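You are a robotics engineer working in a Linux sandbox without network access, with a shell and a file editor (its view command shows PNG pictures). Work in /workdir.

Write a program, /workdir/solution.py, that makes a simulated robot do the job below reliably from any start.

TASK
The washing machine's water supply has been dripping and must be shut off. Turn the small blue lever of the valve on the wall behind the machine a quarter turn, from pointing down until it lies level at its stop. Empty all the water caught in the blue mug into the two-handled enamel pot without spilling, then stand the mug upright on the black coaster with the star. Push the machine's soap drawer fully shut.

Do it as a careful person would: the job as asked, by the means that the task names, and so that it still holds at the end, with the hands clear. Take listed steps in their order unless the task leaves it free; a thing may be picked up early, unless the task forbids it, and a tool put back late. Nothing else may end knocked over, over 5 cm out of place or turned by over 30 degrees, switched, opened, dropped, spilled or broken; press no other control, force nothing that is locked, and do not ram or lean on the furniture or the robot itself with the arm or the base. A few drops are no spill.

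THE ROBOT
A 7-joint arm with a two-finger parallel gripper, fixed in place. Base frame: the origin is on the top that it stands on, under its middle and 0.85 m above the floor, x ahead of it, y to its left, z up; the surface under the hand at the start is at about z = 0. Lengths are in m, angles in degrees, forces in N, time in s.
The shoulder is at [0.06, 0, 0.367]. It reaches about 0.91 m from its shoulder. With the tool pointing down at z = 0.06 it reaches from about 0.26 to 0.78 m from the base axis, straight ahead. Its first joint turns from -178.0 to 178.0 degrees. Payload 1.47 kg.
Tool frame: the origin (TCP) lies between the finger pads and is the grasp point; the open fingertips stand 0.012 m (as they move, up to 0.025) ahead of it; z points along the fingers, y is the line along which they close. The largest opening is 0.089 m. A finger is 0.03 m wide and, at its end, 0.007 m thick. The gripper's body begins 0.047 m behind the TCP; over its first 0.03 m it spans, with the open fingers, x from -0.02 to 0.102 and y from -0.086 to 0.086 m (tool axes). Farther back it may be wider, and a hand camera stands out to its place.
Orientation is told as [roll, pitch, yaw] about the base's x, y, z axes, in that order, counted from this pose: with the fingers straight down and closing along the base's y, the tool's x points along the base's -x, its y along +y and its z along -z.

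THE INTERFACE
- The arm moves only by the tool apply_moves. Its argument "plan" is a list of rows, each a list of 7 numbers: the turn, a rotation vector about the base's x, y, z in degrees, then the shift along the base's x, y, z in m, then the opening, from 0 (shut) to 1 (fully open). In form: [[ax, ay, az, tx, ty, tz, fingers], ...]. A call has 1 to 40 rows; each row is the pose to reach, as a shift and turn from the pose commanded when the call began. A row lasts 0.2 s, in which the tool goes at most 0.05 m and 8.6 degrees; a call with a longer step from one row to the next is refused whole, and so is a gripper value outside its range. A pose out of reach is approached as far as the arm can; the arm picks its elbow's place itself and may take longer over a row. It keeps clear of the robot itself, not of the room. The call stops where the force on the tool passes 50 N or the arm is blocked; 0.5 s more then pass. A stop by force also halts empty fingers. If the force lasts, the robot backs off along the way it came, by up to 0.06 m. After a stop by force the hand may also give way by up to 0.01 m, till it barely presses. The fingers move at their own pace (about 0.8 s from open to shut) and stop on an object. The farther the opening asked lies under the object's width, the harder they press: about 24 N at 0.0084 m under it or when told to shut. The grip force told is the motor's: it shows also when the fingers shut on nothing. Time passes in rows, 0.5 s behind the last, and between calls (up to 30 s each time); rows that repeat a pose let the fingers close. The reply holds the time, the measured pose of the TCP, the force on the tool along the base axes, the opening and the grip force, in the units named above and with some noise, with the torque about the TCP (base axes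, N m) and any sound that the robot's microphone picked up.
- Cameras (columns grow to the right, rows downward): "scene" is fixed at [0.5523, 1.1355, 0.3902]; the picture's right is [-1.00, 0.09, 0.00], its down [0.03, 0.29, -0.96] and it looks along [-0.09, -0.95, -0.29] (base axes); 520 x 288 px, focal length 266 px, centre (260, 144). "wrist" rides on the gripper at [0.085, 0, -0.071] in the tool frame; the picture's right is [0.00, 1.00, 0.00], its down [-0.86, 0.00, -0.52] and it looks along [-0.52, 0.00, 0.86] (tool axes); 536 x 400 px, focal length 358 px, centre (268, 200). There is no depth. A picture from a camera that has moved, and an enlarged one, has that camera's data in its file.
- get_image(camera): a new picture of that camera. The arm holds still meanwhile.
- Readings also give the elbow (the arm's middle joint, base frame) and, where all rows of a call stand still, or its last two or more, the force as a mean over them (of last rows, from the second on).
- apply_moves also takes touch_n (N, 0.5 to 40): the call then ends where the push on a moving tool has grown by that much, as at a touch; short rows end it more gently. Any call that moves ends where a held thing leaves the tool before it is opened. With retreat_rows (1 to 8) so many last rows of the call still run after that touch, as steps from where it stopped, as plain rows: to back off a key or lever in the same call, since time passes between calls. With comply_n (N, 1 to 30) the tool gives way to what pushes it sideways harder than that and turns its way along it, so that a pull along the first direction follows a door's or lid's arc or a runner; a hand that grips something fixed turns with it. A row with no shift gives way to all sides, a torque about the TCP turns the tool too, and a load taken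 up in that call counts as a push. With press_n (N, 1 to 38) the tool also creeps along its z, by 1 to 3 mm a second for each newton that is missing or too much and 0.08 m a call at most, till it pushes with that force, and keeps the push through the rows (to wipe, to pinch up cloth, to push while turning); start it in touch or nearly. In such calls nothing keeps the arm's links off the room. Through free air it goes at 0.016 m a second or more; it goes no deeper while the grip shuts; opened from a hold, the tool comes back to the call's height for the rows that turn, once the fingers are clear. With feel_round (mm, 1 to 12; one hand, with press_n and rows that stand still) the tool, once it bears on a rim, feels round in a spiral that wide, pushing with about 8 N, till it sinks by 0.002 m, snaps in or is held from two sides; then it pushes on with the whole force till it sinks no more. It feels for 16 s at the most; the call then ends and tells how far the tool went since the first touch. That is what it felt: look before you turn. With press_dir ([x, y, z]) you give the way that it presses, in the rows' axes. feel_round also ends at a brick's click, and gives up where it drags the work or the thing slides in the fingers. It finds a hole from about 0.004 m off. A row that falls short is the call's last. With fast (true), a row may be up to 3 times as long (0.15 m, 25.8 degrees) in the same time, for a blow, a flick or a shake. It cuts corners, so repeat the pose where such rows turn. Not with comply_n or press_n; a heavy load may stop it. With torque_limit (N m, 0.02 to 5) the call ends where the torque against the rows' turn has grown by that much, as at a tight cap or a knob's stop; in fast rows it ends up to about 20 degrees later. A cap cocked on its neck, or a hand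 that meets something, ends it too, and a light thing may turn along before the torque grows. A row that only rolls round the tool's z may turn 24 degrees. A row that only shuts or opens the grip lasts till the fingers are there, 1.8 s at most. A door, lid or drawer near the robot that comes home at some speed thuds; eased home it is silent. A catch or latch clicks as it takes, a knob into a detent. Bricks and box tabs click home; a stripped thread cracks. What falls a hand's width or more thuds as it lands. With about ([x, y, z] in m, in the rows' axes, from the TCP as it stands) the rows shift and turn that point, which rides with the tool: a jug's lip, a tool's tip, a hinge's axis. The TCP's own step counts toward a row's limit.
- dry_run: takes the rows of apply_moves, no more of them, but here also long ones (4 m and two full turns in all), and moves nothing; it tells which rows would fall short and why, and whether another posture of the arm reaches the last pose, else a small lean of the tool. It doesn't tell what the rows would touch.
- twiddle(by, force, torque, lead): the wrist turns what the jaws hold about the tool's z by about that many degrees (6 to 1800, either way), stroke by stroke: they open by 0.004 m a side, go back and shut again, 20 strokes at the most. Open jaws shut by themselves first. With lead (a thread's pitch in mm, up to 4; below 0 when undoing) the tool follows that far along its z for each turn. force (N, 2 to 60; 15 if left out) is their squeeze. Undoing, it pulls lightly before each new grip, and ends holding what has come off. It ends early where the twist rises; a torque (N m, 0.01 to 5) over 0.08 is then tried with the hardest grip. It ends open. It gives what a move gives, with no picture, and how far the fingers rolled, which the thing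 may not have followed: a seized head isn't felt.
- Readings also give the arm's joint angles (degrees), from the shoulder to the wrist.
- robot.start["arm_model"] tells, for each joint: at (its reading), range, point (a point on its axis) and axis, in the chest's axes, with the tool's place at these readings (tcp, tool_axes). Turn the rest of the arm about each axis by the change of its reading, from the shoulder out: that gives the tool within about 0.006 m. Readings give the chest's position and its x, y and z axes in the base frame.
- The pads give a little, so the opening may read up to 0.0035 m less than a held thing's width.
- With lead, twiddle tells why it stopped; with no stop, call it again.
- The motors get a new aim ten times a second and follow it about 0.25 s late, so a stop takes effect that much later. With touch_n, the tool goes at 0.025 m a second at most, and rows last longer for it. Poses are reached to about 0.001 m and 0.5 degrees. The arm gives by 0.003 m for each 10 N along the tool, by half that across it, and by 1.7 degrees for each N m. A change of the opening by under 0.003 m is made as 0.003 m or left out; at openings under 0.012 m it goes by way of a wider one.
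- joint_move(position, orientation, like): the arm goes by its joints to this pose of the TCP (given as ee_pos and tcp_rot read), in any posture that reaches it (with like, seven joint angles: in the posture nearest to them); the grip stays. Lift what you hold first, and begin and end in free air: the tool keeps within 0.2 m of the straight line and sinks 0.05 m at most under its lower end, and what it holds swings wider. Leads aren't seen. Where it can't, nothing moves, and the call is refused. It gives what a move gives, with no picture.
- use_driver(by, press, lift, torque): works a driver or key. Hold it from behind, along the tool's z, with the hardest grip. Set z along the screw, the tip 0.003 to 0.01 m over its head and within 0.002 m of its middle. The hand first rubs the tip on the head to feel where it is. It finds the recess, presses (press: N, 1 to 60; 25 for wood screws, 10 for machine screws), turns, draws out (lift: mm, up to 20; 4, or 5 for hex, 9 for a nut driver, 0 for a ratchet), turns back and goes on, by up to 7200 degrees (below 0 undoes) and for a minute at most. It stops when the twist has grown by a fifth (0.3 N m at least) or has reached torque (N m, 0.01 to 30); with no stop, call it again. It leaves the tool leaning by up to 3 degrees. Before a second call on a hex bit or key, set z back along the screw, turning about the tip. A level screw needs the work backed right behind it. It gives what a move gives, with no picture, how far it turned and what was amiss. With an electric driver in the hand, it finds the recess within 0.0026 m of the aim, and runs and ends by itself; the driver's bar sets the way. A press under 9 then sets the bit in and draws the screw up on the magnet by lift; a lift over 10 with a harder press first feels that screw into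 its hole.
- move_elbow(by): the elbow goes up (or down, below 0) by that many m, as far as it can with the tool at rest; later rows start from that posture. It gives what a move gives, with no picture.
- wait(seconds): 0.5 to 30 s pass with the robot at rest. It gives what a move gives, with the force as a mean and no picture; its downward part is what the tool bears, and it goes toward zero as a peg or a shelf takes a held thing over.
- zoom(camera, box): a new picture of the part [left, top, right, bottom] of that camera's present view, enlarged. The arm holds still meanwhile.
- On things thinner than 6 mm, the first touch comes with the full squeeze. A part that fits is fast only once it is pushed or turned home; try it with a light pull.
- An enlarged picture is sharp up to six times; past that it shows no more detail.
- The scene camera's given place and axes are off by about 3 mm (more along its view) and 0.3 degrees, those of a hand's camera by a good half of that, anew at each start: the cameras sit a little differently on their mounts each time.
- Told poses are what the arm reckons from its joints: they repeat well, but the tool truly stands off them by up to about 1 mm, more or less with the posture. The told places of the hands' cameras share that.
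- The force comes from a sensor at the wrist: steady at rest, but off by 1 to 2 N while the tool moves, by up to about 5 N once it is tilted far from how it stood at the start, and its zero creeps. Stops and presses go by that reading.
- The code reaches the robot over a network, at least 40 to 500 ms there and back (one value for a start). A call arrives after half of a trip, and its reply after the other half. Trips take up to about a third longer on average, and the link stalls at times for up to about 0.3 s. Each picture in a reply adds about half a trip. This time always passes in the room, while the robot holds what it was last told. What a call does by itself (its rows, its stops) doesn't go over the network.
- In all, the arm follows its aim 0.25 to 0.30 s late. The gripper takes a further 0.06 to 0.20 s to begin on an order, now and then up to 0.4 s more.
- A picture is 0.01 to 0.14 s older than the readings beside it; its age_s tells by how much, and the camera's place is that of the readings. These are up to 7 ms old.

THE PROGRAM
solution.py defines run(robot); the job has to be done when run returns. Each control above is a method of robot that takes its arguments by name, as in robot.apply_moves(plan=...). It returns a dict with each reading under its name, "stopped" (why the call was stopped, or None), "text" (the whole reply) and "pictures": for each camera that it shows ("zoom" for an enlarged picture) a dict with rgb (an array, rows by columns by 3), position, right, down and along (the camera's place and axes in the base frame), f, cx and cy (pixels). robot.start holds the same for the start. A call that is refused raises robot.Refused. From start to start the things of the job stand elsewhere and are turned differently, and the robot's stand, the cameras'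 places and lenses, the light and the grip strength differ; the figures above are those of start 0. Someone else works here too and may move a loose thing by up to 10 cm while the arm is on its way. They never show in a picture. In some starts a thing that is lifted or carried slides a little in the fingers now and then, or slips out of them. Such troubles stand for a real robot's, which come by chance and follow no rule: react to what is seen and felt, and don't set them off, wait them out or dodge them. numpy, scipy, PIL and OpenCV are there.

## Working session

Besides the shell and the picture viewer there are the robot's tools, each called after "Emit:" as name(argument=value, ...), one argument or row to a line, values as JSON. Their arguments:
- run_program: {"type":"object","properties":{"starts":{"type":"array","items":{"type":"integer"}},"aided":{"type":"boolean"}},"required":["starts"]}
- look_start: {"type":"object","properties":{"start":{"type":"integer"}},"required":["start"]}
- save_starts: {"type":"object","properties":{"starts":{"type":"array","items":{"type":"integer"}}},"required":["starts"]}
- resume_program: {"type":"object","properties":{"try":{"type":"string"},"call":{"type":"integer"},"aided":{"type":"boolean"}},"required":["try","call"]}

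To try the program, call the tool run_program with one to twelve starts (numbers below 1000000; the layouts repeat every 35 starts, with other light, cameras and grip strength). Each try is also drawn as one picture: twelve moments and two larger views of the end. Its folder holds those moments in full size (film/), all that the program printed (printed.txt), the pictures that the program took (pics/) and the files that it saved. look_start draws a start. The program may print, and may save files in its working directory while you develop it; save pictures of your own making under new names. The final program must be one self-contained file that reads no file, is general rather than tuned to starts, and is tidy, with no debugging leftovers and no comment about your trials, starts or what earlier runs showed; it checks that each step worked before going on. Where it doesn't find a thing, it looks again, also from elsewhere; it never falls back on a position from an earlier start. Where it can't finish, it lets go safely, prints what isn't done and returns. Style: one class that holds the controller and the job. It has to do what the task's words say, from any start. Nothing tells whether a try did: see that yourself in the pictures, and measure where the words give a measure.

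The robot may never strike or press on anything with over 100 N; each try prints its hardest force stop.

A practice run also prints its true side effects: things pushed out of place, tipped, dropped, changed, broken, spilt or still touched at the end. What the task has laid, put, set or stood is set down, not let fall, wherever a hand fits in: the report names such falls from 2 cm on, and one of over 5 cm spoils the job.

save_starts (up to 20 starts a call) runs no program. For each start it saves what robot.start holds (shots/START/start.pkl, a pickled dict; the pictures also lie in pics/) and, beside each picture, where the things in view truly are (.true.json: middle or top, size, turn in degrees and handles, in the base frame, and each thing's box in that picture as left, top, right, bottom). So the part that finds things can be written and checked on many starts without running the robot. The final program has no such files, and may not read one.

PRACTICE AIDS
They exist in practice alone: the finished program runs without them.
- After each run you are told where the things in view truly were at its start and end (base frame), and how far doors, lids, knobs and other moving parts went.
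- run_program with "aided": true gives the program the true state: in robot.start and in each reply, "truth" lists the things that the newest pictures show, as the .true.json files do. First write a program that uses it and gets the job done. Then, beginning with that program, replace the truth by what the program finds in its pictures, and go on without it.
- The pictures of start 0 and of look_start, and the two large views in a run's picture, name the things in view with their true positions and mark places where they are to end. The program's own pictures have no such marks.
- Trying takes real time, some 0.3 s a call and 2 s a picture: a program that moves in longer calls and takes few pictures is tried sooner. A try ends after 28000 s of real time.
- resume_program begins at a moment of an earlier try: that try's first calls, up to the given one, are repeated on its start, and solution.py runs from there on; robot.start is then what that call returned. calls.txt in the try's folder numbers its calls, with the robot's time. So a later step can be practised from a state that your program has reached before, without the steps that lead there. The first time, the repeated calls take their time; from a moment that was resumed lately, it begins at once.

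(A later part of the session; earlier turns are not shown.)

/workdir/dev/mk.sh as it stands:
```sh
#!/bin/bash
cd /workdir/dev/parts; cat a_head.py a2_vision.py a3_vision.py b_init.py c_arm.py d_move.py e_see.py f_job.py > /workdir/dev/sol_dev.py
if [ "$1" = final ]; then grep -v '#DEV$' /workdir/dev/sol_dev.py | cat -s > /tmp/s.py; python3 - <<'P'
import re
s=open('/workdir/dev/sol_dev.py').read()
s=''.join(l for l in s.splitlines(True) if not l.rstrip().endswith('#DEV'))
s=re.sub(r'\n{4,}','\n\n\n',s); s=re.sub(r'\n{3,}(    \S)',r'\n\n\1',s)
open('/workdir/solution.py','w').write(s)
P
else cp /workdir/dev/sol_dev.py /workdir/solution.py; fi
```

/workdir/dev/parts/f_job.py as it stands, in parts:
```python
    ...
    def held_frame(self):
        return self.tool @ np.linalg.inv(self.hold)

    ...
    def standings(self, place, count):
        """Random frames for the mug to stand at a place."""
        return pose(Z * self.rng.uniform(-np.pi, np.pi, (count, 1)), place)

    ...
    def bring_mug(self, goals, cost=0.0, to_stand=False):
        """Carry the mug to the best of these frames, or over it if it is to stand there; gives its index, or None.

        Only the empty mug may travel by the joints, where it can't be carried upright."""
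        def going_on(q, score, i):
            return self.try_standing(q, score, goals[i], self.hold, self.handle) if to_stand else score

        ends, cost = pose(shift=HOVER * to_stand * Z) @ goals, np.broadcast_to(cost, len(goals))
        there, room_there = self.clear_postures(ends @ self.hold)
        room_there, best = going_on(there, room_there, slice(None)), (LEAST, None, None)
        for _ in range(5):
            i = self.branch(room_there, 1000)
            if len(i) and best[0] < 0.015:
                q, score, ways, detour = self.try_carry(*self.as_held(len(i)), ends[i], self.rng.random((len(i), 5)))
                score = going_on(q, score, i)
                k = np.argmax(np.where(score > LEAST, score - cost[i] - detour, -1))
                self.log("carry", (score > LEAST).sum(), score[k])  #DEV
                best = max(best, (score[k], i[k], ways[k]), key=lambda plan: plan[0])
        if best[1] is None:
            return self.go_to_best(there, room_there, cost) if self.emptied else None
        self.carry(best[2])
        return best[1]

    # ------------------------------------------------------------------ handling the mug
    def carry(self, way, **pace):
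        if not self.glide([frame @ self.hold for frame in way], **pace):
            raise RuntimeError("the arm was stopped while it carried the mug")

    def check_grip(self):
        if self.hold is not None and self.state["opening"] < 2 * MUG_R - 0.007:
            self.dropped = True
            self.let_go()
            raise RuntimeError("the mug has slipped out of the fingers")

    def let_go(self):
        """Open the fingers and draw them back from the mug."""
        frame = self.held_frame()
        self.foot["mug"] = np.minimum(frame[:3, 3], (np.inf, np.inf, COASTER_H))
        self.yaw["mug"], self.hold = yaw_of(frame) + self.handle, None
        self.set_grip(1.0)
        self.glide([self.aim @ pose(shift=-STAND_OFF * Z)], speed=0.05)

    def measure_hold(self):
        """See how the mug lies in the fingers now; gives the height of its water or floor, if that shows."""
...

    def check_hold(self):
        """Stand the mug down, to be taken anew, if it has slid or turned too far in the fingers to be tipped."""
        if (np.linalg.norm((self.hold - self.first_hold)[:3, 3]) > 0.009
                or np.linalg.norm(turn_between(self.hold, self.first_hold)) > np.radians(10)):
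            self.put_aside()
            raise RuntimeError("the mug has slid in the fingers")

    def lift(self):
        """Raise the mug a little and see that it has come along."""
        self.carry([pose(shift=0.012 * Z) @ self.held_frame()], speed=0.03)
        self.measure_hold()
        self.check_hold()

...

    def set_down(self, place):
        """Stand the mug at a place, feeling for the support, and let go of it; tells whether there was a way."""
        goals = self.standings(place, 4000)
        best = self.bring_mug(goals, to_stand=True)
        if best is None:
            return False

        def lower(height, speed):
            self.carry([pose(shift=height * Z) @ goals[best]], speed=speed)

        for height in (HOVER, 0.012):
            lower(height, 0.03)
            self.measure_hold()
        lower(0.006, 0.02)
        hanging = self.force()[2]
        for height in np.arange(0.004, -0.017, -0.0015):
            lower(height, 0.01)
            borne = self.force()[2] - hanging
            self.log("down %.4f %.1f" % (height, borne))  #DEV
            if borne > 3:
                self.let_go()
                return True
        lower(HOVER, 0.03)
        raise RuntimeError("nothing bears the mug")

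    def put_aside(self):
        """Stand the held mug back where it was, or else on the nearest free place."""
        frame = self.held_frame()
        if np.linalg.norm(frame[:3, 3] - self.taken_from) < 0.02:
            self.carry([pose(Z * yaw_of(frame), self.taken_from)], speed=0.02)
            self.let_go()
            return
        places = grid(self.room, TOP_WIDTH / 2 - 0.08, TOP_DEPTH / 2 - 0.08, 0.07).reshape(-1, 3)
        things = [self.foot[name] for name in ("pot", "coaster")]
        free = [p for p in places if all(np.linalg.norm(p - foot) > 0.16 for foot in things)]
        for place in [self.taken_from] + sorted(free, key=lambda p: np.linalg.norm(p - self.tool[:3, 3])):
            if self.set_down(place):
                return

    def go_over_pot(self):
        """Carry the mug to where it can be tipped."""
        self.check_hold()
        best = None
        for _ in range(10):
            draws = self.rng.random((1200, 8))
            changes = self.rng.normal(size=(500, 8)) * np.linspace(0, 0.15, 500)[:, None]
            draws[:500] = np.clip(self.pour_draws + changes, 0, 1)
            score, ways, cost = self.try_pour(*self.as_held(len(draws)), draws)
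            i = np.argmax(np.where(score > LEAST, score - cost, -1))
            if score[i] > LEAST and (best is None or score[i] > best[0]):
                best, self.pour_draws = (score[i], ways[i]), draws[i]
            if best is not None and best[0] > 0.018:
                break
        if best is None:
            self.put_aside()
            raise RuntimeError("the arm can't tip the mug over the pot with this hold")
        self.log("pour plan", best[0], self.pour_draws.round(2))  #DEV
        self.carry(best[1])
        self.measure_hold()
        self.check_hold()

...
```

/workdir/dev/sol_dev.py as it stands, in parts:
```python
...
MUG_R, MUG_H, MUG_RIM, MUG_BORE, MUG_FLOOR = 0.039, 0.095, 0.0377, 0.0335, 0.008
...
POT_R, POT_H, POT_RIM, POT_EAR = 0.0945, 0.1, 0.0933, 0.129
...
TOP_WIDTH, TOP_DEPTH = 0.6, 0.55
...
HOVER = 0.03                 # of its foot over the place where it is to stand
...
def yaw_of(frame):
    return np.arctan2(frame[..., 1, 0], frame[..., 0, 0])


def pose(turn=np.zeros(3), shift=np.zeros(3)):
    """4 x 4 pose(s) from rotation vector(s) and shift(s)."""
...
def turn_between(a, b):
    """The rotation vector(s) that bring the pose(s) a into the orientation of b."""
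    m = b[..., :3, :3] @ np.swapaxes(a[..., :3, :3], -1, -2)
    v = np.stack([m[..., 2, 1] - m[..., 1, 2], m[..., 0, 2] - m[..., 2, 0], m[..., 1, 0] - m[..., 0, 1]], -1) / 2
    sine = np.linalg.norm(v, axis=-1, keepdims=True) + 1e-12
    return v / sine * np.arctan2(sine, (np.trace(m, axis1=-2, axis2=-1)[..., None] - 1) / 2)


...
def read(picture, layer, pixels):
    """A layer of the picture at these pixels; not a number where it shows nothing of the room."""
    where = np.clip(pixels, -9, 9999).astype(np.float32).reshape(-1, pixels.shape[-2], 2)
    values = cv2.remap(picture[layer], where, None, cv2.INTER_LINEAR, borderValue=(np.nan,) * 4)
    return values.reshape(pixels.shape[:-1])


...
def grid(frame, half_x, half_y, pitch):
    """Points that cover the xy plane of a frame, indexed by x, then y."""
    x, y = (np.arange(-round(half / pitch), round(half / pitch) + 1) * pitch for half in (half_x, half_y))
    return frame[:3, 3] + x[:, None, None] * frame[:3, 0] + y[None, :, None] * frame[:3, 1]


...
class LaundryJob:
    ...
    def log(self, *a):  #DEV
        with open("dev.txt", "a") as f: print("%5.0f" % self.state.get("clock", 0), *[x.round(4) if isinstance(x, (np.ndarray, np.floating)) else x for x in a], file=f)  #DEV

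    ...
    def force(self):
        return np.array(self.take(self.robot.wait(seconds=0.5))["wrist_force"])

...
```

```bash
cd /workdir/dev; cat parts/a_head.py; grep -n "def fit_held_mug" -A60 parts/a3_vision.py; cat fk.sh
```

```text
"""Shut the stop valve, empty the mug into the pot, stand it on the coaster, shut the drawer."""
import contextlib
import warnings

import cv2
import numpy as np
from scipy import ndimage, optimize
from scipy.spatial.transform import Rotation

X, Y, Z = np.eye(3)
TOOL_AT_REST = np.diag([-1.0, 1.0, -1.0])
CAMERA_IN_TOOL = np.array([[0, -0.856, -0.517, 0.085], [1, 0, 0, 0], [0, -0.517, 0.856, -0.071], [0, 0, 0, 1]])
FULL_OPENING = 0.089

# Sizes of the things, in m. A rim's radius is that of the line where the blue glaze begins.
MUG_R, MUG_H, MUG_RIM, MUG_BORE, MUG_FLOOR = 0.039, 0.095, 0.0377, 0.0335, 0.008
MUG_EAR = np.array([(0.05, 0, 0.08), (0.061, 0, 0.076), (0.069, 0, 0.066), (0.071, 0, 0.053), (0.065, 0, 0.038)])
POT_R, POT_H, POT_RIM, POT_EAR = 0.0945, 0.1, 0.0933, 0.129
COASTER_R, COASTER_H = 0.048, 0.008
TOP_WIDTH, TOP_DEPTH = 0.6, 0.55
LEVER_REACH, LEVER_HEEL, LEVER_WIDTH, LEVER_THICKNESS, LEVER_ROUND = 0.06, 0.011, 0.017, 0.009, 0.003
PANEL_THICKNESS, PANEL_DROP = 0.017, 0.025     # the drawer's front; its drop below the top
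DRAWER_WALLS = (-0.085, -0.046, -0.003, 0.08)  # across the drawer, from the panel's middle

# The arm as capsules (link, end, end, radius), from the shoulder, with all joints at zero.
ARM_CAPSULES = [
    (0, (0, 0, -0.22), (0, 0, 0), 0.05), (1, (0, 0.085, 0), (0, 0.08, 0.09), 0.05),
    (2, (0, 0, 0.11), (0, 0, 0.21), 0.048), (3, (0.052, 0.025, 0.29), (0.052, -0.07, 0.29), 0.052),
    (3, (-0.015, -0.065, 0.325), (-0.025, 0, 0.35), 0.05), (3, (-0.018, -0.043, 0.37), (-0.022, -0.022, 0.415), 0.047),
    (4, (-0.025, 0, 0.41), (-0.025, 0, 0.51), 0.043), (4, (-0.025, -0.05, 0.565), (-0.025, -0.06, 0.64), 0.04),
    (5, (-0.03, 0.01, 0.636), (-0.101, 0, 0.62), 0.044), (5, (-0.101, 0, 0.67), (-0.101, 0, 0.72), 0.045)]
# The hand as spheres (x, y, z, radius) in the tool frame.
PALM = [(0, 0, -0.082, 0.038), (0, 0.025, -0.12, 0.04), (0, -0.025, -0.12, 0.04), (-0.043, 0, -0.115, 0.021),
        (0.06, 0, -0.105, 0.014), (0.09, 0, -0.08, 0.021)]
OPEN_HAND = np.array(PALM + [(0, s * y, z, r) for s in (-1, 1) for y, z, r in
                             ((0.046, 0, 0.016), (0.052, -0.03, 0.018), (0.068, -0.065, 0.021), (0.055, -0.095, 0.02))])
SHUT_HAND = np.array(PALM + [(0, s * y, z, r) for s in (-1, 1) for y, z, r in
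                             ((0.008, -0.015, 0.017), (0.03, -0.05, 0.021), (0.045, -0.085, 0.021))])

FULL_TILT = 115              # of the mug, in degrees
SAG = 0.012                  # room for the tipped mug to turn in the fingers
LEVEL = np.radians(88)       # from this angle on the lever counts as level
CARRY_HEIGHT = POT_H + 0.03  # of the mug's foot
HOVER = 0.03                 # of its foot over the place where it is to stand
STAND_OFF = 0.08             # how far from the mug the hand begins and ends a grasp
AMPLE, LEAST = 0.04, 0.008   # the margin that a motion aims for, and the least that it may have
VIEWS = 700                  # how many camera poses are weighed for one look
HEIGHTS = {"mug": MUG_H, "pot": POT_H, "coaster": COASTER_H}


# ---------------------------------------------------------------------- geometry

def unit(v):
    return v / np.linalg.norm(v, axis=-1, keepdims=True)


def wrap(angle):
    return (angle + np.pi) % (2 * np.pi) - np.pi


def heading(angle):
    """The level direction(s) at these angles from the x axis."""
    return np.stack([np.cos(angle), np.sin(angle), np.zeros_like(angle)], -1)


def yaw_of(frame):
    return np.arctan2(frame[..., 1, 0], frame[..., 0, 0])


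def pose(turn=np.zeros(3), shift=np.zeros(3)):
    """4 x 4 pose(s) from rotation vector(s) and shift(s)."""
    turn, shift = np.broadcast_arrays(np.asarray(turn, float), np.asarray(shift, float))
    out = np.zeros(turn.shape[:-1] + (4, 4))
    out[..., :3, :3] = Rotation.from_rotvec(turn.reshape(-1, 3).copy()).as_matrix().reshape(turn.shape + (3,))
    out[..., :3, 3] = shift
    out[..., 3, 3] = 1
    return out


def aimed(place, z, x):
    """Pose(s) at `place` with the z axis along `z` and the x axis as near to `x` as can be."""
    place, z, x = np.broadcast_arrays(place, unit(z), x)
    y = unit(np.cross(z, x))
    out = pose(shift=place)
    out[..., :3, :3] = np.stack([np.cross(y, z), y, z], -1)
    return out


def turn_between(a, b):
    """The rotation vector(s) that bring the pose(s) a into the orientation of b."""
    m = b[..., :3, :3] @ np.swapaxes(a[..., :3, :3], -1, -2)
    v = np.stack([m[..., 2, 1] - m[..., 1, 2], m[..., 0, 2] - m[..., 2, 0], m[..., 1, 0] - m[..., 0, 1]], -1) / 2
    sine = np.linalg.norm(v, axis=-1, keepdims=True) + 1e-12
    return v / sine * np.arctan2(sine, (np.trace(m, axis1=-2, axis2=-1)[..., None] - 1) / 2)


def blend(a, b, part):
    """The pose(s) that part of the way from a to b."""
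    out = pose(turn_between(a, b) * part) @ a
    out[..., :3, 3] = a[..., :3, 3] + (b[..., :3, 3] - a[..., :3, 3]) * part
    return out


def between(a, b, steps):
    return [blend(a, b, (k + 1) / steps) for k in range(steps)]


def carried(frame, points):
    """Points (..., n, 3) given in the frame(s), in the outer frame."""
    return points @ np.swapaxes(frame[..., :3, :3], -1, -2) + frame[..., None, :3, 3]


def circle(radius, height=0.0, count=90):
    return radius * heading(np.arange(count) * 2 * np.pi / count) + height * Z


def box_distance(points, low, high):
    low, high = np.float32(low), np.float32(high)
    out = np.abs(points - (low + high) / 2) - (high - low) / 2
    x, y, z = out[..., 0], out[..., 1], out[..., 2]
    outside = np.sqrt(np.maximum(x, 0) ** 2 + np.maximum(y, 0) ** 2 + np.maximum(z, 0) ** 2)
    return outside + np.minimum(np.maximum(np.maximum(x, y), z), 0)


def post_distance(points, foot, radius, top):
    side = np.hypot(points[..., 0] - float(foot[0]), points[..., 1] - float(foot[1])) - radius
    above = points[..., 2] - top
    return np.hypot(np.maximum(side, 0), np.maximum(above, 0)) + np.minimum(np.maximum(side, above), 0)


125:def fit_held_mug(picture, frame):
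126-    """The mug's pose near `frame`, from its rim and the ring of its floor or water, and that ring's height."""
127-    def moved(values):
128-        return frame @ pose([*values[3:5], 0], values[:3] + MUG_H * Z) @ pose(shift=-MUG_H * Z)
129-
130-    def rings(values):
131-        sizes = [(1, MUG_RIM, MUG_H)] + [(-1, MUG_BORE, level) for level in values[5:]]
132-        return [("glaze", sign, carried(moved(values), circle(radius, height))) for sign, radius, height in sizes]
133-
134-    for shift in [np.zeros(3)] + [s * axis for s in (0.012, -0.012, 0.024, -0.024) for axis in (X, Z)]:
135-        rim, [(shown, hits)] = fit_loops(picture, rings, [*shift, 0, 0], (45, 15, 5), (10, 10, 10, 100, 20))
136-        if hits > max(0.8 * shown, 35):
137-            break
138-    else:
139-        return None, None
140-    fits = [fit_loops(picture, rings, [*rim, level], (25, 10, 5, 3), (10, 10, 10, 5, 5, 5))
141-            for level in np.arange(MUG_FLOOR, MUG_H - 0.02, 0.018)]
142-    highest = MUG_H - 0.012 if frame[2, 2] > 0.98 else MUG_FLOOR + 0.003  # tipped water is no ring of the mug
143-    good = [(inner[1], values) for values, (lip, inner) in fits
144-            if lip[1] > 0.85 * hits and inner[1] > max(0.45 * inner[0], 20) and MUG_FLOOR / 2 < values[5] < highest]
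145-    print("   ", [(round(v[5], 3), int(a[1]), int(b[1]), int(b[0])) for v, (a, b) in fits]) if VERBOSE else 0  #DEV
146-    if not good:
147-        return moved(rim), None
148-    most = max(support for support, _ in good)
149-    values = max((values for support, values in good if support > 0.65 * most), key=lambda v: v[5])
150-    return moved(values), values[5]
151-
152-
153-def lever_frame(room, pivot, angle):
154-    """The lever's pose: it hangs along -z at the angle 0 and turns clockwise, as seen from the room."""
155-    return pose(shift=pivot - room[:3, 3]) @ room @ pose(-angle * Y)
156-
157-
158-def find_lever(picture, room, angle=0.0, near=None):
159-    """The pivot and the angle of the small blue lever on the wall; or None."""
160-    core = np.array([(x, y, z) for x in (LEVER_ROUND - LEVER_WIDTH / 2, LEVER_WIDTH / 2 - LEVER_ROUND)
161-                     for y in (LEVER_ROUND - LEVER_THICKNESS, -LEVER_ROUND)
162-                     for z in (LEVER_ROUND - LEVER_REACH, LEVER_HEEL - LEVER_ROUND)])
163-    sides = circle(1, count=24)[:, :2].T
164-    out, wall = room[:3, 1], room[:3, 3] - TOP_DEPTH / 2 * room[:3, 1]
165-    blue = np.nan_to_num(picture["blue"])
166-    blobs, _ = ndimage.label(blue > 0.22)
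167-    best = (1, None)
168-    for index, box in enumerate(ndimage.find_objects(blobs), 1):
169-        inside = blobs[box] == index
170-        inside &= blue[box] > np.percentile(blue[box][inside], 70) / 2
171-        pixels = np.argwhere(inside)[:, ::-1] + (box[1].start, box[0].start)
172-        sight = rays(picture, pixels.mean(0))
173-        distance = (wall + 0.025 * out - picture["position"]) @ out / (sight @ out)
174-        middle, scale = picture["position"] + distance * sight, picture["f"] / distance
175-        if (len(pixels) < 8 or distance < 0 or not 0.25 < len(pixels) / scale ** 2 / (LEVER_REACH * LEVER_WIDTH) < 4
176-                or middle[2] < MUG_H / 2 or abs((middle - wall) @ room[:3, 0]) > TOP_WIDTH):
177-            continue
178-        extent = (pixels @ sides).max(0) + 0.2
179-        guess = middle - carried(lever_frame(room, np.zeros(3), angle), core).mean(0) if near is None else near
180-
181-        def misses(values):
182-            corners = carried(lever_frame(room, values[:3], values[3]), core)
183-            bulge = LEVER_ROUND * picture["f"] / ((corners - picture["position"]) @ picture["along"])
184-            return np.r_[(project(picture, corners) @ sides + bulge[:, None]).max(0) - extent,
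185-                         (values[:3] - guess) @ out * 100]
#!/bin/bash
# offline run of many starts; prints only the doubtful ones
export OMP_NUM_THREADS=1; cd /workdir/dev
(python3 -W ignore fake.py $(seq $1 2 $2) > /tmp/a.txt &  python3 -W ignore fake.py $(seq $(($1+1)) 2 $2) > /tmp/b.txt; wait); cat /tmp/a.txt /tmp/b.txt | sort -n | sed -E 's/ c[0-9]+ p[0-9]+//; s/P \[([0-9]+)[^]]*\]/P\1/; s/S \[([0-9]+)[^]]*\]/S\1/; s/ noway 0//' | grep -vE '^[0-9]+ All steps are done\. [0-9]+s jh0 G [0-9]+ P[0-9]+ S[0-9]+ pitch \[\([^)]*\)\] pour \[.0\.0(2|19|18)[0-9]*.\] tip 0.0(1[2-9]|[234].) carry( [0-9]+:0\.0(1[2-9]|[234][0-9]))*$' | cut -c1-240
```

```bash
cd /workdir/dev; cp -r parts parts_bak_040; python3 - <<'P'
p='parts/f_job.py'
s=open(p).read()
s=s.replace('''        self.carry(best[2])
        return best[1]
''','''        self.carry_across(best[2])
        return best[1]
''')
s=s.replace('''            raise RuntimeError("the arm was stopped while it carried the mug")

''','''            raise RuntimeError("the arm was stopped while it carried the mug")

    def carry_across(self, way):
        """Follow a rehearsed way: raise the mug gently, and go on only if it still hangs as the rehearsal had it."""
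        rehearsed = self.hold
        self.carry(way[:5], speed=0.03)
        self.measure_hold()
        self.check_hold(rehearsed)
        self.carry(way[5:])

''')
s=s.replace('''    def check_hold(self):
        """Stand the mug down, to be taken anew, if it has slid or turned too far in the fingers to be tipped."""
        if (np.linalg.norm((self.hold - self.first_hold)[:3, 3]) > 0.009
                or np.linalg.norm(turn_between(self.hold, self.first_hold)) > np.radians(10)):
''','''    def check_hold(self, former):
        """Stand the mug down, to be taken anew, if it has slid or turned too far from a former hold."""
        if (np.linalg.norm((self.hold - former)[:3, 3]) > 0.009
                or np.linalg.norm(turn_between(self.hold, former)) > np.radians(10)):
''')
s=s.replace("self.check_hold()","self.check_hold(self.first_hold)")
s=s.replace('''        self.carry(best[1])
        self.measure_hold()
''','''        self.carry_across(best[1])
        self.measure_hold()
''')
open(p,'w').write(s)
P
grep -n "check_hold\|put_aside\|carry_across" parts/*.py; cat parts/e_see.py; cat inject.py
```

```text
parts/f_job.py:217:        self.carry_across(best[2])
parts/f_job.py:226:    def carry_across(self, way):
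parts/f_job.py:231:        self.check_hold(rehearsed)
parts/f_job.py:268:    def check_hold(self, former):
parts/f_job.py:272:            self.put_aside()
parts/f_job.py:279:        self.check_hold(self.first_hold)
parts/f_job.py:341:    def put_aside(self):
parts/f_job.py:357:        self.check_hold(self.first_hold)
parts/f_job.py:370:            self.put_aside()
parts/f_job.py:373:        self.carry_across(best[1])
parts/f_job.py:375:        self.check_hold(self.first_hold)
parts/f_job.py:458:            self.put_aside()
parts/f_job.py:535:                        self.put_aside()
    # ------------------------------------------------------------------ looking

    def picture(self, past_mug=True):
        """A new picture of the hand's camera, without the fingers and the held mug if it is to look past them."""
        reply = self.robot.get_image(camera="wrist")
        import sys; self.note_truth(reply, "/".join(sys._getframe(k).f_code.co_name for k in (2, 1)))  #DEV
        hidden = fingers(self.tool, self.state["opening"])
        if self.hold is not None:
            hidden.append(mug_outline(self.held_frame()))
        return develop(reply["pictures"]["wrist"], hidden if past_mug else ())

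    def look_at(self, target, side, distance, spread=0.15):
        """A picture from about `distance` toward (one of) `side` of the target; None if the arm can't get there.

        With the mug in the hand the side is free: the mug stays upright and the camera looks past it."""
        distances = distance * self.rng.uniform(0.92, 1.1 if self.hold is None else 1.8, (VIEWS, 1))
        if self.hold is None:
            away = unit(unit(side) + spread * self.rng.uniform(-1, 1, (VIEWS, 3)))
            cameras = aimed(target, -away, self.rng.normal(size=(VIEWS, 3))) @ pose(X * np.radians(-4))
        else:
            cameras = pose(Z * self.rng.uniform(-np.pi, np.pi, (VIEWS, 1))) @ self.hold @ CAMERA_IN_TOOL
            sights = unit(self.rng.choice([-0.47, 0.47], (VIEWS, 1)) * X - 0.25 * Y + Z)
            away = -(cameras[:, :3, :3] @ sights[..., None])[..., 0]
        cameras[:, :3, 3] = target + distances * away
        lines = target + np.linspace(0, 0.3, 16)[:, None] * away[:, None]
        cost = 0.03 * distances[:, 0]
        for _, foot, radius, top in self.posts():
            if np.linalg.norm((foot - target)[:2]) > radius:
                cost = cost + 0.4 * np.maximum(0.05 - post_distance(lines, foot, radius, top).min(1), 0)
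        goals = cameras @ np.linalg.inv(CAMERA_IN_TOOL)
        if self.hold is None:
            q, score = self.clear_postures(goals)
            arrived = self.go_to_best(q, score, cost + 0.0015 * ((q - self.q) ** 2).sum(1))
        else:
            arrived = self.bring_mug(goals @ np.linalg.inv(self.hold), cost)
        return None if arrived is None else self.picture()

    def overviews(self):
        """Pictures of the machine's top from one place after the other."""
        for x, y in [(0, 0), (0.15, 0.13), (0.15, -0.13), (-0.15, -0.13), (-0.15, 0.13)] * 2:
            target = (self.room @ (x, y, 0, 1))[:3]
            picture = self.look_at(target, Z + (0.25 - 2 * y) * self.room[:3, 1] - x * self.room[:3, 0], 0.47, 0.25)
            if picture is not None:
                yield picture

    def notice(self, picture, wanted=None):
        """Take note of the loose things in a picture; gives their names.

        A thing keeps its earlier place unless it is the `wanted` one or has been moved."""
        found = {"coaster": find_coaster(picture, self.room),
                 "pot": find_vessel(picture, self.room, POT_RIM, POT_H, self.foot.get("pot"))}
        if self.hold is None:
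            found["mug"] = foot = find_vessel(picture, self.room, MUG_RIM, MUG_H + COASTER_H / 2)
            if foot is not None:
                coaster = self.foot.get("coaster") if found["coaster"] is None else found["coaster"]
                raised = coaster is not None and np.linalg.norm(coaster - foot) < COASTER_R
                sight = foot + (MUG_H + COASTER_H / 2) * Z - picture["position"]
                found["mug"] = foot + (raised - 0.5) * COASTER_H * sight / sight[2] + COASTER_H / 2 * Z
        found = {name: foot for name, foot in found.items() if foot is not None}
        for name, foot in found.items():
            moved = name not in self.foot or np.linalg.norm(foot - self.foot[name]) > 0.014
            if moved and name in self.foot: self.log("MOVED", name, self.foot[name], foot)  #DEV
            if moved or name == wanted:
                self.foot[name] = foot
            if name != "coaster":
                yaw = (find_mug_handle if name == "mug" else find_pot_handles)(picture, foot)
                if moved or yaw is not None and (name == wanted or self.yaw.get(name) is None):
                    self.yaw[name] = yaw
        self.log("notice", len(self.shots) - 1, wanted, *[x for n, f in found.items() for x in (n, f, None if self.yaw.get(n) is None else round(np.degrees(self.yaw[n])))])  #DEV
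        return found

    def locate(self, name):
        """Look closely at a loose thing where it was last seen; if it isn't there, search the top for it."""
        overviews, seen = self.overviews(), name in self.foot
        for _ in range(14):
            if seen:
                place = self.foot[name]
                picture = self.look_at(place + HEIGHTS[name] * Z, Z + 0.1 * self.room[:3, 1],
                                       0.33 if name == "pot" else 0.26, 0.3)
                seen = picture is not None and name in self.notice(picture, name if self.hold is None else None)
                if (seen and np.linalg.norm(self.foot[name] - place) < 0.04
                        and (name == "coaster" or self.yaw[name] is not None)):
                    return
            else:
                picture = next(overviews, None)
                seen = picture is not None and name in self.notice(picture)
        raise RuntimeError(f"the {name} is not to be seen standing on the machine")

    def survey(self):
        """Find the machine's top, turning the hand to look elsewhere if it doesn't show, and what stands on it."""
        scene = develop(self.robot.start["pictures"]["scene"])
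        pictures, eye = [scene, self.picture()], scene["position"]
        self.room = find_top(pictures, eye)
        for roll in np.radians([45, -90, 45]):
            if self.room is None:
                self.glide([self.aim @ pose(Z * roll)])
                pictures.append(self.picture())
                self.room = find_top(pictures, eye)
        if self.room is None:
            raise RuntimeError("the washing machine is not to be seen")
        self.notice(pictures[-1])
        for picture in self.overviews():
            self.notice(picture)
            pictures.append(picture)
            if len(self.foot) == len(HEIGHTS):
                break
        closer = find_top(pictures, eye, self.room[:3, 3])
        self.log("room", self.room[:3, 3], np.degrees(yaw_of(self.room)), None if closer is None else (closer[:3, 3].round(4), np.degrees(yaw_of(closer))))  #DEV
        if closer is not None:
            self.room = closer



class Faulty(LaundryJob):
    """Shifts the program's own beliefs, which is to it as if the thing had been moved."""
    left = None
    def once(self, name):
        self.left = set(FAULTS) if self.left is None else self.left
        hit = name in self.left; self.left.discard(name)
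        if hit: self.log("INJECT", name)
        return hit
    def free_shift(self, name, size):
        others = [f for n, f in self.foot.items() if n != name]
        c = self.foot[name] + circle(size, 0, 24)
        inside = np.abs(np.array([self.to_room(p) for p in c])[:, :2]).max(1) < 0.2
        room = np.min([np.linalg.norm(c - f, axis=1) for f in others], 0) + inside
        return c[room.argmax()]
    def locate(self, name):
        super().locate(name)
        if name == "mug" and self.once("mug"): self.foot["mug"] = self.free_shift("mug", 0.07)
        if name == "coaster" and self.hold is not None and self.once("coaster"):
            self.foot["coaster"] = self.free_shift("coaster", self.size)
    def lift(self):
        if self.once("slip"):
            self.take(self.robot.apply_moves(plan=[[0.0] * 6 + [1.0]] * 2)); self.grip = 1.0
            self.glide([pose(shift=0.055 * Z) @ self.aim], speed=0.04)
            self.set_grip(0.7)
        super().lift()
        if self.once("pot"): self.foot["pot"] = self.free_shift("pot", 0.08)


FAULTS = ("mug", "slip", "pot", "coaster")


def run(robot):
    job = Faulty(robot)
    job.size = (0.03, 0.055, 0.09)[int(abs(robot.start["ee_pos"][0]) * 1e4) % 3]
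    job.log("SIZE", job.size)
    job.run()
```

```bash
cd /workdir/dev; cat parts/c_arm.py; cat t_slide.py | head -50; cat fake.py | head -120
```

```text
    # ------------------------------------------------------------------ the arm's model

    def build_arm(self, model, chest):
        axes, points = unit(np.array(model["axis"])), np.array(model["point"]) + chest
        self.limits = np.radians(model["range"])
        self.limits[3] = np.radians([5, 172])
        self.set_joints(axes, points)
        home = self.links(-np.radians(model["at"]))
        tool = pose(shift=np.array(model["tcp"]) + chest)
        tool[:3, :3] = Rotation.from_matrix(np.array(model["tool_axes"]).T).as_matrix()
        self.tool_at_zero = home[6] @ tool
        self.set_joints(np.array([f[:3, :3] @ a for f, a in zip(home, axes)]),
                        np.array([f[:3, :3] @ p + f[:3, 3] for f, p in zip(home, points)]))
        self.shoulder = self.joint_points[0]
        self.arm_spheres = [[] for _ in range(6)]
        for link, a, b, radius in ARM_CAPSULES:
            count = int(np.linalg.norm(np.subtract(a, b)) / 0.06) + 2
            self.arm_spheres[link] += [(*p, radius) for p in np.linspace(a, b, count) + self.shoulder]
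        self.arm_spheres = [np.array(s) for s in self.arm_spheres]

    def set_joints(self, axes, points):
        self.joint_axes, self.joint_points = axes, points
        self.twists = np.zeros((7, 4, 4))
        self.twists[:, :3, :3] = np.cross(np.eye(3), axes[:, None])
        self.twists[:, :3, 3] = np.cross(points, axes)

    def links(self, q):
        """How each link has moved from its place at zero, for posture(s) q."""
        frames = []
        for i, twist in enumerate(self.twists):
            angle = q[..., i, None, None]
            step = np.eye(4) + np.sin(angle) * twist + (1 - np.cos(angle)) * (twist @ twist)
            frames.append(frames[-1] @ step if frames else step)
        return frames

    def tool_of(self, q):
        return self.links(q)[6] @ self.tool_at_zero

    def jacobian(self, q):
        frames = self.links(q)
        tool = frames[6] @ self.tool_at_zero
        axes = np.stack([f[..., :3, :3] @ a for f, a in zip(frames, self.joint_axes)], -2)
        points = np.stack([f[..., :3, :3] @ p + f[..., :3, 3] for f, p in zip(frames, self.joint_points)], -2)
        columns = np.concatenate([np.cross(axes, tool[..., None, :3, 3] - points), 0.3 * axes], -1)
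        return np.swapaxes(columns, -1, -2), tool

    def solve(self, q, goal, rounds):
        """Move posture(s) q to the goal pose(s) with the least joint motion, as the arm does itself.

        Also gives how well each does: below zero where it falls short, small near a singular posture."""
        for done in range(rounds + 1):
            jac, tool = self.jacobian(q)
            error = np.concatenate([goal[..., :3, 3] - tool[..., :3, 3], 0.3 * turn_between(tool, goal)], -1)
            gram = jac @ np.swapaxes(jac, -1, -2)
            if done < rounds:
                step = (np.swapaxes(jac, -1, -2) @ np.linalg.solve(gram + 1e-4 * np.eye(6), error[..., None]))[..., 0]
                q = q + step / np.maximum(1, np.abs(step).max(-1, keepdims=True) / 0.5)
        ease = 60 * np.sqrt(np.abs(np.linalg.det(gram)))
        return q, np.where(np.linalg.norm(error, axis=-1) < 0.002, ease, -1)

    def postures(self, goals):
        """One posture for each goal pose, from random seeds, and how well it reaches it."""
        seeds = self.rng.uniform(self.limits[:, 0], self.limits[:, 1], (len(goals), 7)) * 0.8
        near = self.rng.random(len(goals)) < 0.4
        seeds[near] = self.q + self.rng.normal(0, 0.5, (near.sum(), 7))
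        q, ease = self.solve(seeds, goals, 22)
        middle = self.limits.mean(1)
        return middle + wrap(q - middle), ease

    def margin(self, q, hand, load=None, ignore=()):
        """How far posture(s) q stay from the room, the robot itself and the joints' ends (m, or alike)."""
        frames = self.links(q)
        tool = frames[6] @ self.tool_at_zero
        groups = list(zip(frames, self.arm_spheres)) + [(tool, hand)] + ([] if load is None else [(tool, load)])
        centres = [carried(f, s[..., :3]).astype(np.float32) for f, s in groups]
        radii = [np.broadcast_to(s[..., 3], c.shape[:-1]).astype(np.float32) for (_, s), c in zip(groups, centres)]
        points, size = np.concatenate(centres[2:], -2), np.concatenate(radii[2:], -1)
        room = carried(np.linalg.inv(self.room).astype(np.float32), points)
        free = np.minimum(box_distance(points, (-0.145, -0.135, 0), (0.14, 0.217, 0.1)),
                          post_distance(points, (-0.11, 0.17), 0.045, 2.0))
        for name, (low, high) in self.boxes().items():
            if name not in ignore:
                distance = box_distance(room, low, high)
                if load is not None and (name == "hose" or name == "machines" and "top" in ignore):
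                    distance[..., -load.shape[-2]:] = 1
                free = np.minimum(free, distance)
        for name, foot, radius, top in self.posts():
            if name not in ignore:
                free = np.minimum(free, post_distance(points, foot, radius, top))
        worst = (free - size).min(-1)
        for inner, outer, spare in ((slice(0, 2), slice(4, None), 0.01), (slice(2, 3), slice(5, None), 0.01),
                                    (slice(3, 5), slice(6, None), -0.01)):
            a, b = np.concatenate(centres[inner], -2), np.concatenate(centres[outer], -2)
            gap = (a * a).sum(-1)[..., None] + (b * b).sum(-1)[..., None, :] - 2 * a @ np.swapaxes(b, -1, -2)
            gap = np.sqrt(np.maximum(gap, 0)) - np.concatenate(radii[outer], -1)[..., None, :]
            worst = np.minimum(worst, (gap.min(-1) - np.concatenate(radii[inner], -1)).min(-1) - spare)
        return np.minimum(worst, 0.13 * np.minimum(q - self.limits[:, 0], self.limits[:, 1] - q).min(-1))

    def boxes(self):
        """What the arm keeps out of, in the room's frame: x along the wall, y out of it, the top's middle at 0."""
        back, front = -TOP_DEPTH / 2, TOP_DEPTH / 2
        boxes = {"machines": ((-2, -2, -1), (2, front, 0)),
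                 "knobs and door": ((-2, -2, -1), (2, front + 0.06, -0.15)),
                 "plugs": ((-2, -2, 0.2), (2, back + 0.005, 0.3)),
                 "shelf": ((-2, -2, 0.515), (2, back + 0.23, 2)),
                 "brackets": ((-2, -2, 0.44), (2, back + 0.13, 2)),
                 "drawer": ((-TOP_WIDTH / 2, 0, -0.15), (TOP_WIDTH / 2, front + 0.15, -0.015))}
        if "pot" not in self.foot or ("mug" not in self.foot and self.hold is None):
            boxes["things not yet seen"] = ((-TOP_WIDTH / 2, back, 0), (TOP_WIDTH / 2, front, POT_H))
        if self.pivot is None:
            boxes["wall and valve"] = ((-2, -2, -1), (2, back + 0.04, 2))
        else:
            x, y, z = self.to_room(self.pivot)
            drop = LEVER_REACH * np.cos(self.lever) + LEVER_WIDTH
            boxes["valve"] = ((x - 0.025, -2, z - drop), (x + LEVER_REACH, y + 0.002, z + 0.025))
            boxes["hose"] = ((x - 0.03, -2, 0), (x + 0.03, y - 0.031, z))
            boxes["wall"] = ((-2, -2, -1), (2, y - 0.055, 2))
        return boxes

    def posts(self):
        """The loose things that stand up, as upright cylinders: name, foot, radius, top."""
        posts = []
        for name, radius, ears, ear in (("pot", POT_R, (-0.112, 0.112), 0.04), ("mug", MUG_R, (0.05, 0.068), 0.01)):
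            if name in self.foot:
                foot, top = self.foot[name], self.foot[name][2] + HEIGHTS[name]
                if self.yaw.get(name) is None:
                    posts.append((name, foot, ears[1] + ear, top))
                else:
                    posts.append((name, foot, radius, top))
                    posts += [(name, foot + s * heading(self.yaw[name]), ear, top - 0.007) for s in ears]
        return posts

    def to_room(self, point):
        return (point - self.room[:3, 3]) @ self.room[:3, :3]

    def rehearse(self, q, score, path, hand, load=None, ignore=()):
        """Follow the poses of `path` from postures q; gives the last postures and the least margins."""
        q, score = q.copy(), np.minimum(score, AMPLE)
        for goal in path:
            live = np.flatnonzero(score > 0)
            if len(live):
                goal = np.broadcast_to(goal, (len(q), 4, 4))[live]
                q[live], ease = self.solve(q[live], goal, 3)
                held = load if load is None or load.ndim == 2 else load[live]
                score[live] = np.minimum(score[live], np.minimum(ease, self.margin(q[live], hand, held, ignore)))
        return q, score

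    def route(self, goal, hand, load=None):
        """A clear way by the joints from the present posture to `goal`, or None."""
        ends = self.margin(np.array([self.q, goal]), hand, load) - 0.002

        def bent(shapes, count):
            """Ways bent by these shapes, the margins wanted along them and how much they lack of these."""
            part = np.linspace(0, 1, count)
            bends = np.sin(np.pi * part[:, None] * np.arange(1, 4)) / np.arange(1, 4)
            ways = self.q + part[:, None] * (goal - self.q) + bends @ shapes
            wanted = np.minimum(AMPLE, np.minimum(ends[0] + 0.12 * part, ends[1] + 0.12 * (1 - part)))
            return ways, wanted, np.maximum(wanted - self.margin(ways, hand, load), 0)

        shapes = np.zeros((1, 3, 7))
        for attempt in range(12):
            _, _, lack = bent(shapes, int(np.clip(np.abs(goal - self.q).max() / 0.08, 28, 50)))
            order = np.argsort(lack.max(1) + 2 * lack.mean(1) + 0.003 * (shapes ** 2).sum((1, 2)))
            way, wanted, lack = bent(shapes[order[0]], 150)
            if lack.max() < 0.003 and attempt != 1:
                break
            parents = shapes[order[self.rng.integers(0, min(6, len(order)), 90)]]
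            spread = self.rng.uniform(0.05, 0.7 if attempt < 2 else 0.3, (90, 1, 1))
            shapes = np.concatenate([shapes[order[:3]], parents + spread * self.rng.normal(size=(90, 3, 7))])
        return way if (lack < np.maximum(0.3 * wanted, 0.003)).all() else None

import sys,glob,json,numpy as np,importlib.util
from PIL import Image
sp=importlib.util.spec_from_file_location('m','/workdir/dev/sol_dev.py'); m=importlib.util.module_from_spec(sp); sp.loader.exec_module(m)
ims=[]
for run,pitch in [a.split(':') for a in sys.argv[1:]]:
  o=[]
  for f in sorted(glob.glob(f'/workdir/runs/{run}*/pics/*_wrist.png')):
    j=json.load(open(f[:-3]+'json')); p={k:np.array(v) if isinstance(v,list) else v for k,v in j.items()}; p['rgb']=np.array(Image.open(f).convert('RGB'))
    cam=np.eye(4); cam[:3]=np.c_[p['right'],p['down'],p['along'],p['position']]; tool=cam@np.linalg.inv(m.CAMERA_IN_TOOL)
    if not 0.195<tool[2,3]<0.21 or abs(np.degrees(np.arcsin(-tool[2,2]))-float(pitch))>2: continue
    frame=tool@np.linalg.inv(m.LaundryJob.grasp(np.radians(np.array(float(pitch)))))
    got,lv=m.fit_held_mug(m.develop(p),frame)
    d=None if got is None else (np.linalg.inv(frame)@got)
    o.append('None' if d is None else '%s t%.0f'%((d[:3,3]*1000).round().astype(int),np.degrees(np.arccos(min(d[2,2],1)))))
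    if d is None or abs(d[2,3])>0.015: ims.append(Image.open(f).convert('RGB').resize((268,200)))
  print(run,*o,sep=' | ')
if ims:
    W=Image.new('RGB',(268*len(ims),200))
    for k,im in enumerate(ims): W.paste(im,(268*k,0))
    W.save('m.png')
# kinematic stand-in for the robot and its eyes, to try the planning offline
from offl import *
import os, re, traceback
from scipy.spatial.transform import Rotation
class Fake:
    class Refused(Exception): pass
    def __init__(s,m,st,jig=0):
        d,T=load(st%40); s.m=m; s.T=T; s.start=d; s.state={k:v for k,v in d.items() if k!='pictures'}
        s.q=np.radians(d['joint angles']); o,R=room(T); s.room=m.aimed(o-0.13*R[:,0]+0.252*R[:,1],m.Z,R[:,0])
        s.yaw={'mug':np.radians(T['mug']['yaw']),'pot':np.radians(T['enamel dye pot']['yaw'])}
        s.foot={'mug':(np.array(T['mug']['centre'])-0.019*m.heading(s.yaw['mug']))*[1,1,0],'pot':np.array(T['enamel dye pot']['centre'])*[1,1,0]}
        if 'powdered coaster' in T: s.foot['coaster']=np.array(T['powdered coaster']['centre'])*[1,1,0]
        rng=np.random.default_rng(st); rad={'mug':0.06,'pot':0.125,'coaster':0.05}
        if jig:
            for _ in range(1000):
                n=rng.choice(list(s.foot)); p=s.foot[n]+rng.uniform(0.05,0.1)*m.heading(np.array(rng.uniform(0,7))); r=(p-s.room[:3,3])@s.room[:3,:3]
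                if abs(r[0])<0.3-rad[n]*0.8 and abs(r[1])<0.275-rad[n]*0.8 and all(np.linalg.norm(p-f)>rad[n]+rad[k] for k,f in s.foot.items() if k!=n) and m.box_distance(p+0.05*m.Z,(-0.145,-0.135,0),(0.14,0.217,0.1))>rad[n]+0.02: s.foot[n]=p; break
        s.pivot=np.array(T['washer stop valve lever']['pivot'])+0.006*R[:,1]; s.lever=0; s.open=0.089; s.hold=None; s.drawer=True; s.calls=0; s.pics=0; s.jh=0
    def tool(s): return s.j.tool_of(s.q)
    def reply(s):
        t=s.tool(); s.calls+=1; f=np.zeros(3)
        if s.hold is not None:
            F=(t@np.linalg.inv(s.hold))[:3,3]; f[2]=3000*max(0,0.008*(np.linalg.norm((F-s.foot['coaster'])[:2])<0.05)-F[2])
        r=(t[:3,3]-s.room[:3,3])@s.room[:3,:3]
        if s.open<0.01 and r[2]<0 and r[1]<0.285: f=s.room[:3,1]*40; s.drawer=False
        if s.open<0.01 and np.linalg.norm(t[:3,3]-s.pivot)<0.07 and t[2,3]>s.pivot[2]-0.022: s.lever=np.pi/2; f[2]=45
        return dict(s.state,**{'joint angles':np.degrees(s.q).tolist(),'ee_pos':t[:3,3].tolist(),'tcp_rot':Rotation.from_matrix(t[:3,:3]@s.m.TOOL_AT_REST).as_euler('xyz',degrees=True).tolist(),'stopped':None,'opening':s.open,'wrist_force':f})
    def apply_moves(s,plan,**k):
        m=s.m; t=s.tool(); last=np.zeros(6); assert len(plan)<=40
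        for r in plan:
            r=np.array(r); assert np.linalg.norm(r[3:6]-last[3:])<0.05 and np.linalg.norm(r[:3]-last[:3])<8.6; last=r[:6]
            g=m.pose(np.radians(r[:3]))@t; g[:3,3]=t[:3,3]+r[3:6]; s.q,e=s.j.solve(s.q,g,4)
        s.open=0.078 if r[6]==0.7 else r[6]*0.089
        if r[6]==0.7 and s.hold is None:
            s.hold=np.linalg.inv(m.pose(m.Z*s.yaw['mug'],s.foot['mug']))@s.tool()
        if r[6]==1 and s.hold is not None:
            F=s.tool()@np.linalg.inv(s.hold); s.foot['mug']=F[:3,3]+0.001*m.Z; s.yaw['mug']=m.yaw_of(F); s.hold=None
        return s.reply()
    def joint_move(s,position,orientation,like): s.q=np.radians(like); s.jh+=s.hold is not None; return s.reply()
    def wait(s,seconds): return s.reply()
    def get_image(s,camera):
        c=s.tool()@s.m.CAMERA_IN_TOOL; s.pics+=1
        return dict(pictures={camera:dict(position=c[:3,3],right=c[:3,0],down=c[:3,1],along=c[:3,2],f=358,cx=268,cy=200)})
    def patch(s):
        m=s.m
        def vis(p,pts):
            u=m.project(p,pts); ok=(u>0).all(-1)&(u<(536,400)).all(-1)&~((u[:,1]>250)&(abs(u[:,0]-268)>120))
            if s.hold is not None: ok&=np.hypot(u[:,0]-268,u[:,1]-285)>160
            return ok.mean()
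        m.develop=lambda p,h=():p; m.find_top=lambda *a:s.room
        def vessel(p,room,r,h,near=None):
            n='pot' if r>0.05 else 'mug'
            o=s.foot[n]*[1,1,0]; k=s.foot[n]+(0.095 if n=='mug' else 0.1)*m.Z-p['position']; o=p['position']+k*(h-p['position'][2])/k[2]-h*m.Z
            return o if vis(p,s.foot[n]+m.circle(r,h))>(0.12 if near is not None else 0.4) else None
        m.find_vessel=vessel
        m.find_coaster=lambda p,room,under=None: s.foot['coaster'] if vis(p,s.foot['coaster']+m.circle(0.048))>0.6 and (under is not None)==(s.hold is None and np.linalg.norm(s.foot['mug']-s.foot['coaster'])<0.02) else None
        m.find_mug_handle=lambda p,f:s.yaw['mug']; m.find_pot_handles=lambda p,f:s.yaw['pot']
        def held(p,f):
            if s.hold is None: return f,None
            t=s.tool()@np.linalg.inv(s.hold); return m.aimed(t[:3,3],t[:3,2],f[:3,0]),None
        m.fit_held_mug=held
        m.find_lever=lambda p,*a:(s.pivot,s.lever) if vis(p,s.pivot+m.circle(0.02))>0.9 else None
        m.find_drawer=lambda p,r:(s.room@(0.186,0.375,-0.025,1))[:3] if s.drawer else None
if __name__=='__main__':
    import io,contextlib
    for st in map(int,sys.argv[1:]):
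        m=mod('/workdir/dev/sol_dev.py'); f=Fake(m,st,st>=40); m.LaundryJob.note_truth=lambda *a:None; j=m.LaundryJob(f); f.j=j; L=[]; f.patch()
        j.log=lambda *a: L.append(a)
        t=time.time(); o=io.StringIO()
        if 'coaster' not in f.foot: print(st,'no coaster'); continue
        with contextlib.redirect_stdout(o):
            try: j.run()
            except Exception as e: print(traceback.format_exc())
        g=lambda k:[a[1:] for a in L if a[0]==k]
        print(st,o.getvalue().strip().replace('\n',' '),'%.0fs c%d p%d jh%d'%(time.time()-t,f.calls,f.pics,f.jh),'G',g('grasps')[0][0] if g('grasps') else 0,'P',[int(a[0]) for a in g('pours')],'S',[int(a[0]) for a in g('places')],'pitch',[(int(a[0]),int(a[2])) for a in g('pitch')],'pour',['%.3f'%a[0] for a in g('pour plan')],'tip %.3f'%min([a[1] for a in g('tip')]+[1]),'carry',' '.join('%d:%.3f'%a for a in g('carry')),'noway',len(g('no way')),flush=True)
        if os.environ.get('V'):
            for a in L: print(*a)
```

```bash
cd /workdir/dev; python3 - <<'P'
p='parts/f_job.py'
s=open(p).read()
a=s.index('    def set_down(self, place):'); b=s.index('        places = grid(self.room, TOP_WIDTH / 2 - 0.08')
s=s[:a]+'''    def lower_into(self, goal):
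        """Lower the mug into this frame, feeling for the support, and let go of it."""
        def lower(height, speed):
            self.carry([pose(shift=height * Z) @ goal], speed=speed)

        for height in (HOVER, 0.012):
            lower(np.clip((self.held_frame() - goal)[2, 3], 0.006, height), 0.03)
            self.measure_hold()
        lower(0.006, 0.02)
        hanging = self.force()[2]
        for height in np.arange(0.004, -0.017, -0.0015):
            lower(height, 0.01)
            borne = self.force()[2] - hanging
            self.log("down %.4f %.1f" % (height, borne))  #DEV
            if borne > 3:
                self.let_go()
                return
        lower(HOVER, 0.03)
        raise RuntimeError("nothing bears the mug")

    def set_down(self, place):
        """Carry the mug to a place and stand it there; tells whether there was a way."""
        goals = self.standings(place, 4000)
        best = self.bring_mug(goals, to_stand=True)
        if best is not None:
            self.lower_into(goals[best])
        return best is not None

    def put_aside(self):
        """Stand the held mug back where it was, or else on the nearest free place."""
        frame = self.held_frame()
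        if (np.linalg.norm((frame[:3, 3] - self.taken_from)[:2]) < 0.02
                and np.linalg.norm(self.foot["pot"] - self.taken_from) > POT_R + MUG_R):
            self.lower_into(pose(Z * yaw_of(frame), self.taken_from))
            return
'''+s[b:]
open(p,'w').write(s)
p='parts/a3_vision.py'
s=open(p).read()
old="for shift in [np.zeros(3)] + [s * axis for s in (0.012, -0.012, 0.024, -0.024) for axis in (X, Z)]:"
assert old in s
s=s.replace(old,"for shift in [0 * Z] + [s * axis for s in (0.012, -0.012, 0.024, -0.024, -0.036) for axis in (X, Z)]:")
open(p,'w').write(s)
P
./mk.sh; time ./fk.sh 0 39
```

```text
14 All steps are done. 9s jh9 G 84 P199 S307 pitch [(56, 161)] pour ['0.022'] tip 0.022 carry 719:0.027 0:-0.009 0:-0.000 0:-0.020 0:-0.003 0:-0.014
29 All steps are done. 9s jh0 G 38 P283 S197 pitch [(52, -158)] pour ['0.022'] tip 0.022 carry 758:0.027 1:0.009 2:0.008 2:0.009 2:0.009 0:-1.000
32 All steps are done. 27s jh0 G 181 P1 S21 pitch [(43, 22)] pour ['0.020'] tip 0.022 carry 570:0.027 55:0.009 83:0.009 72:0.009 75:0.009 59:0.009
real	2m54.094s
user	5m19.381s
sys	0m5.602s
```

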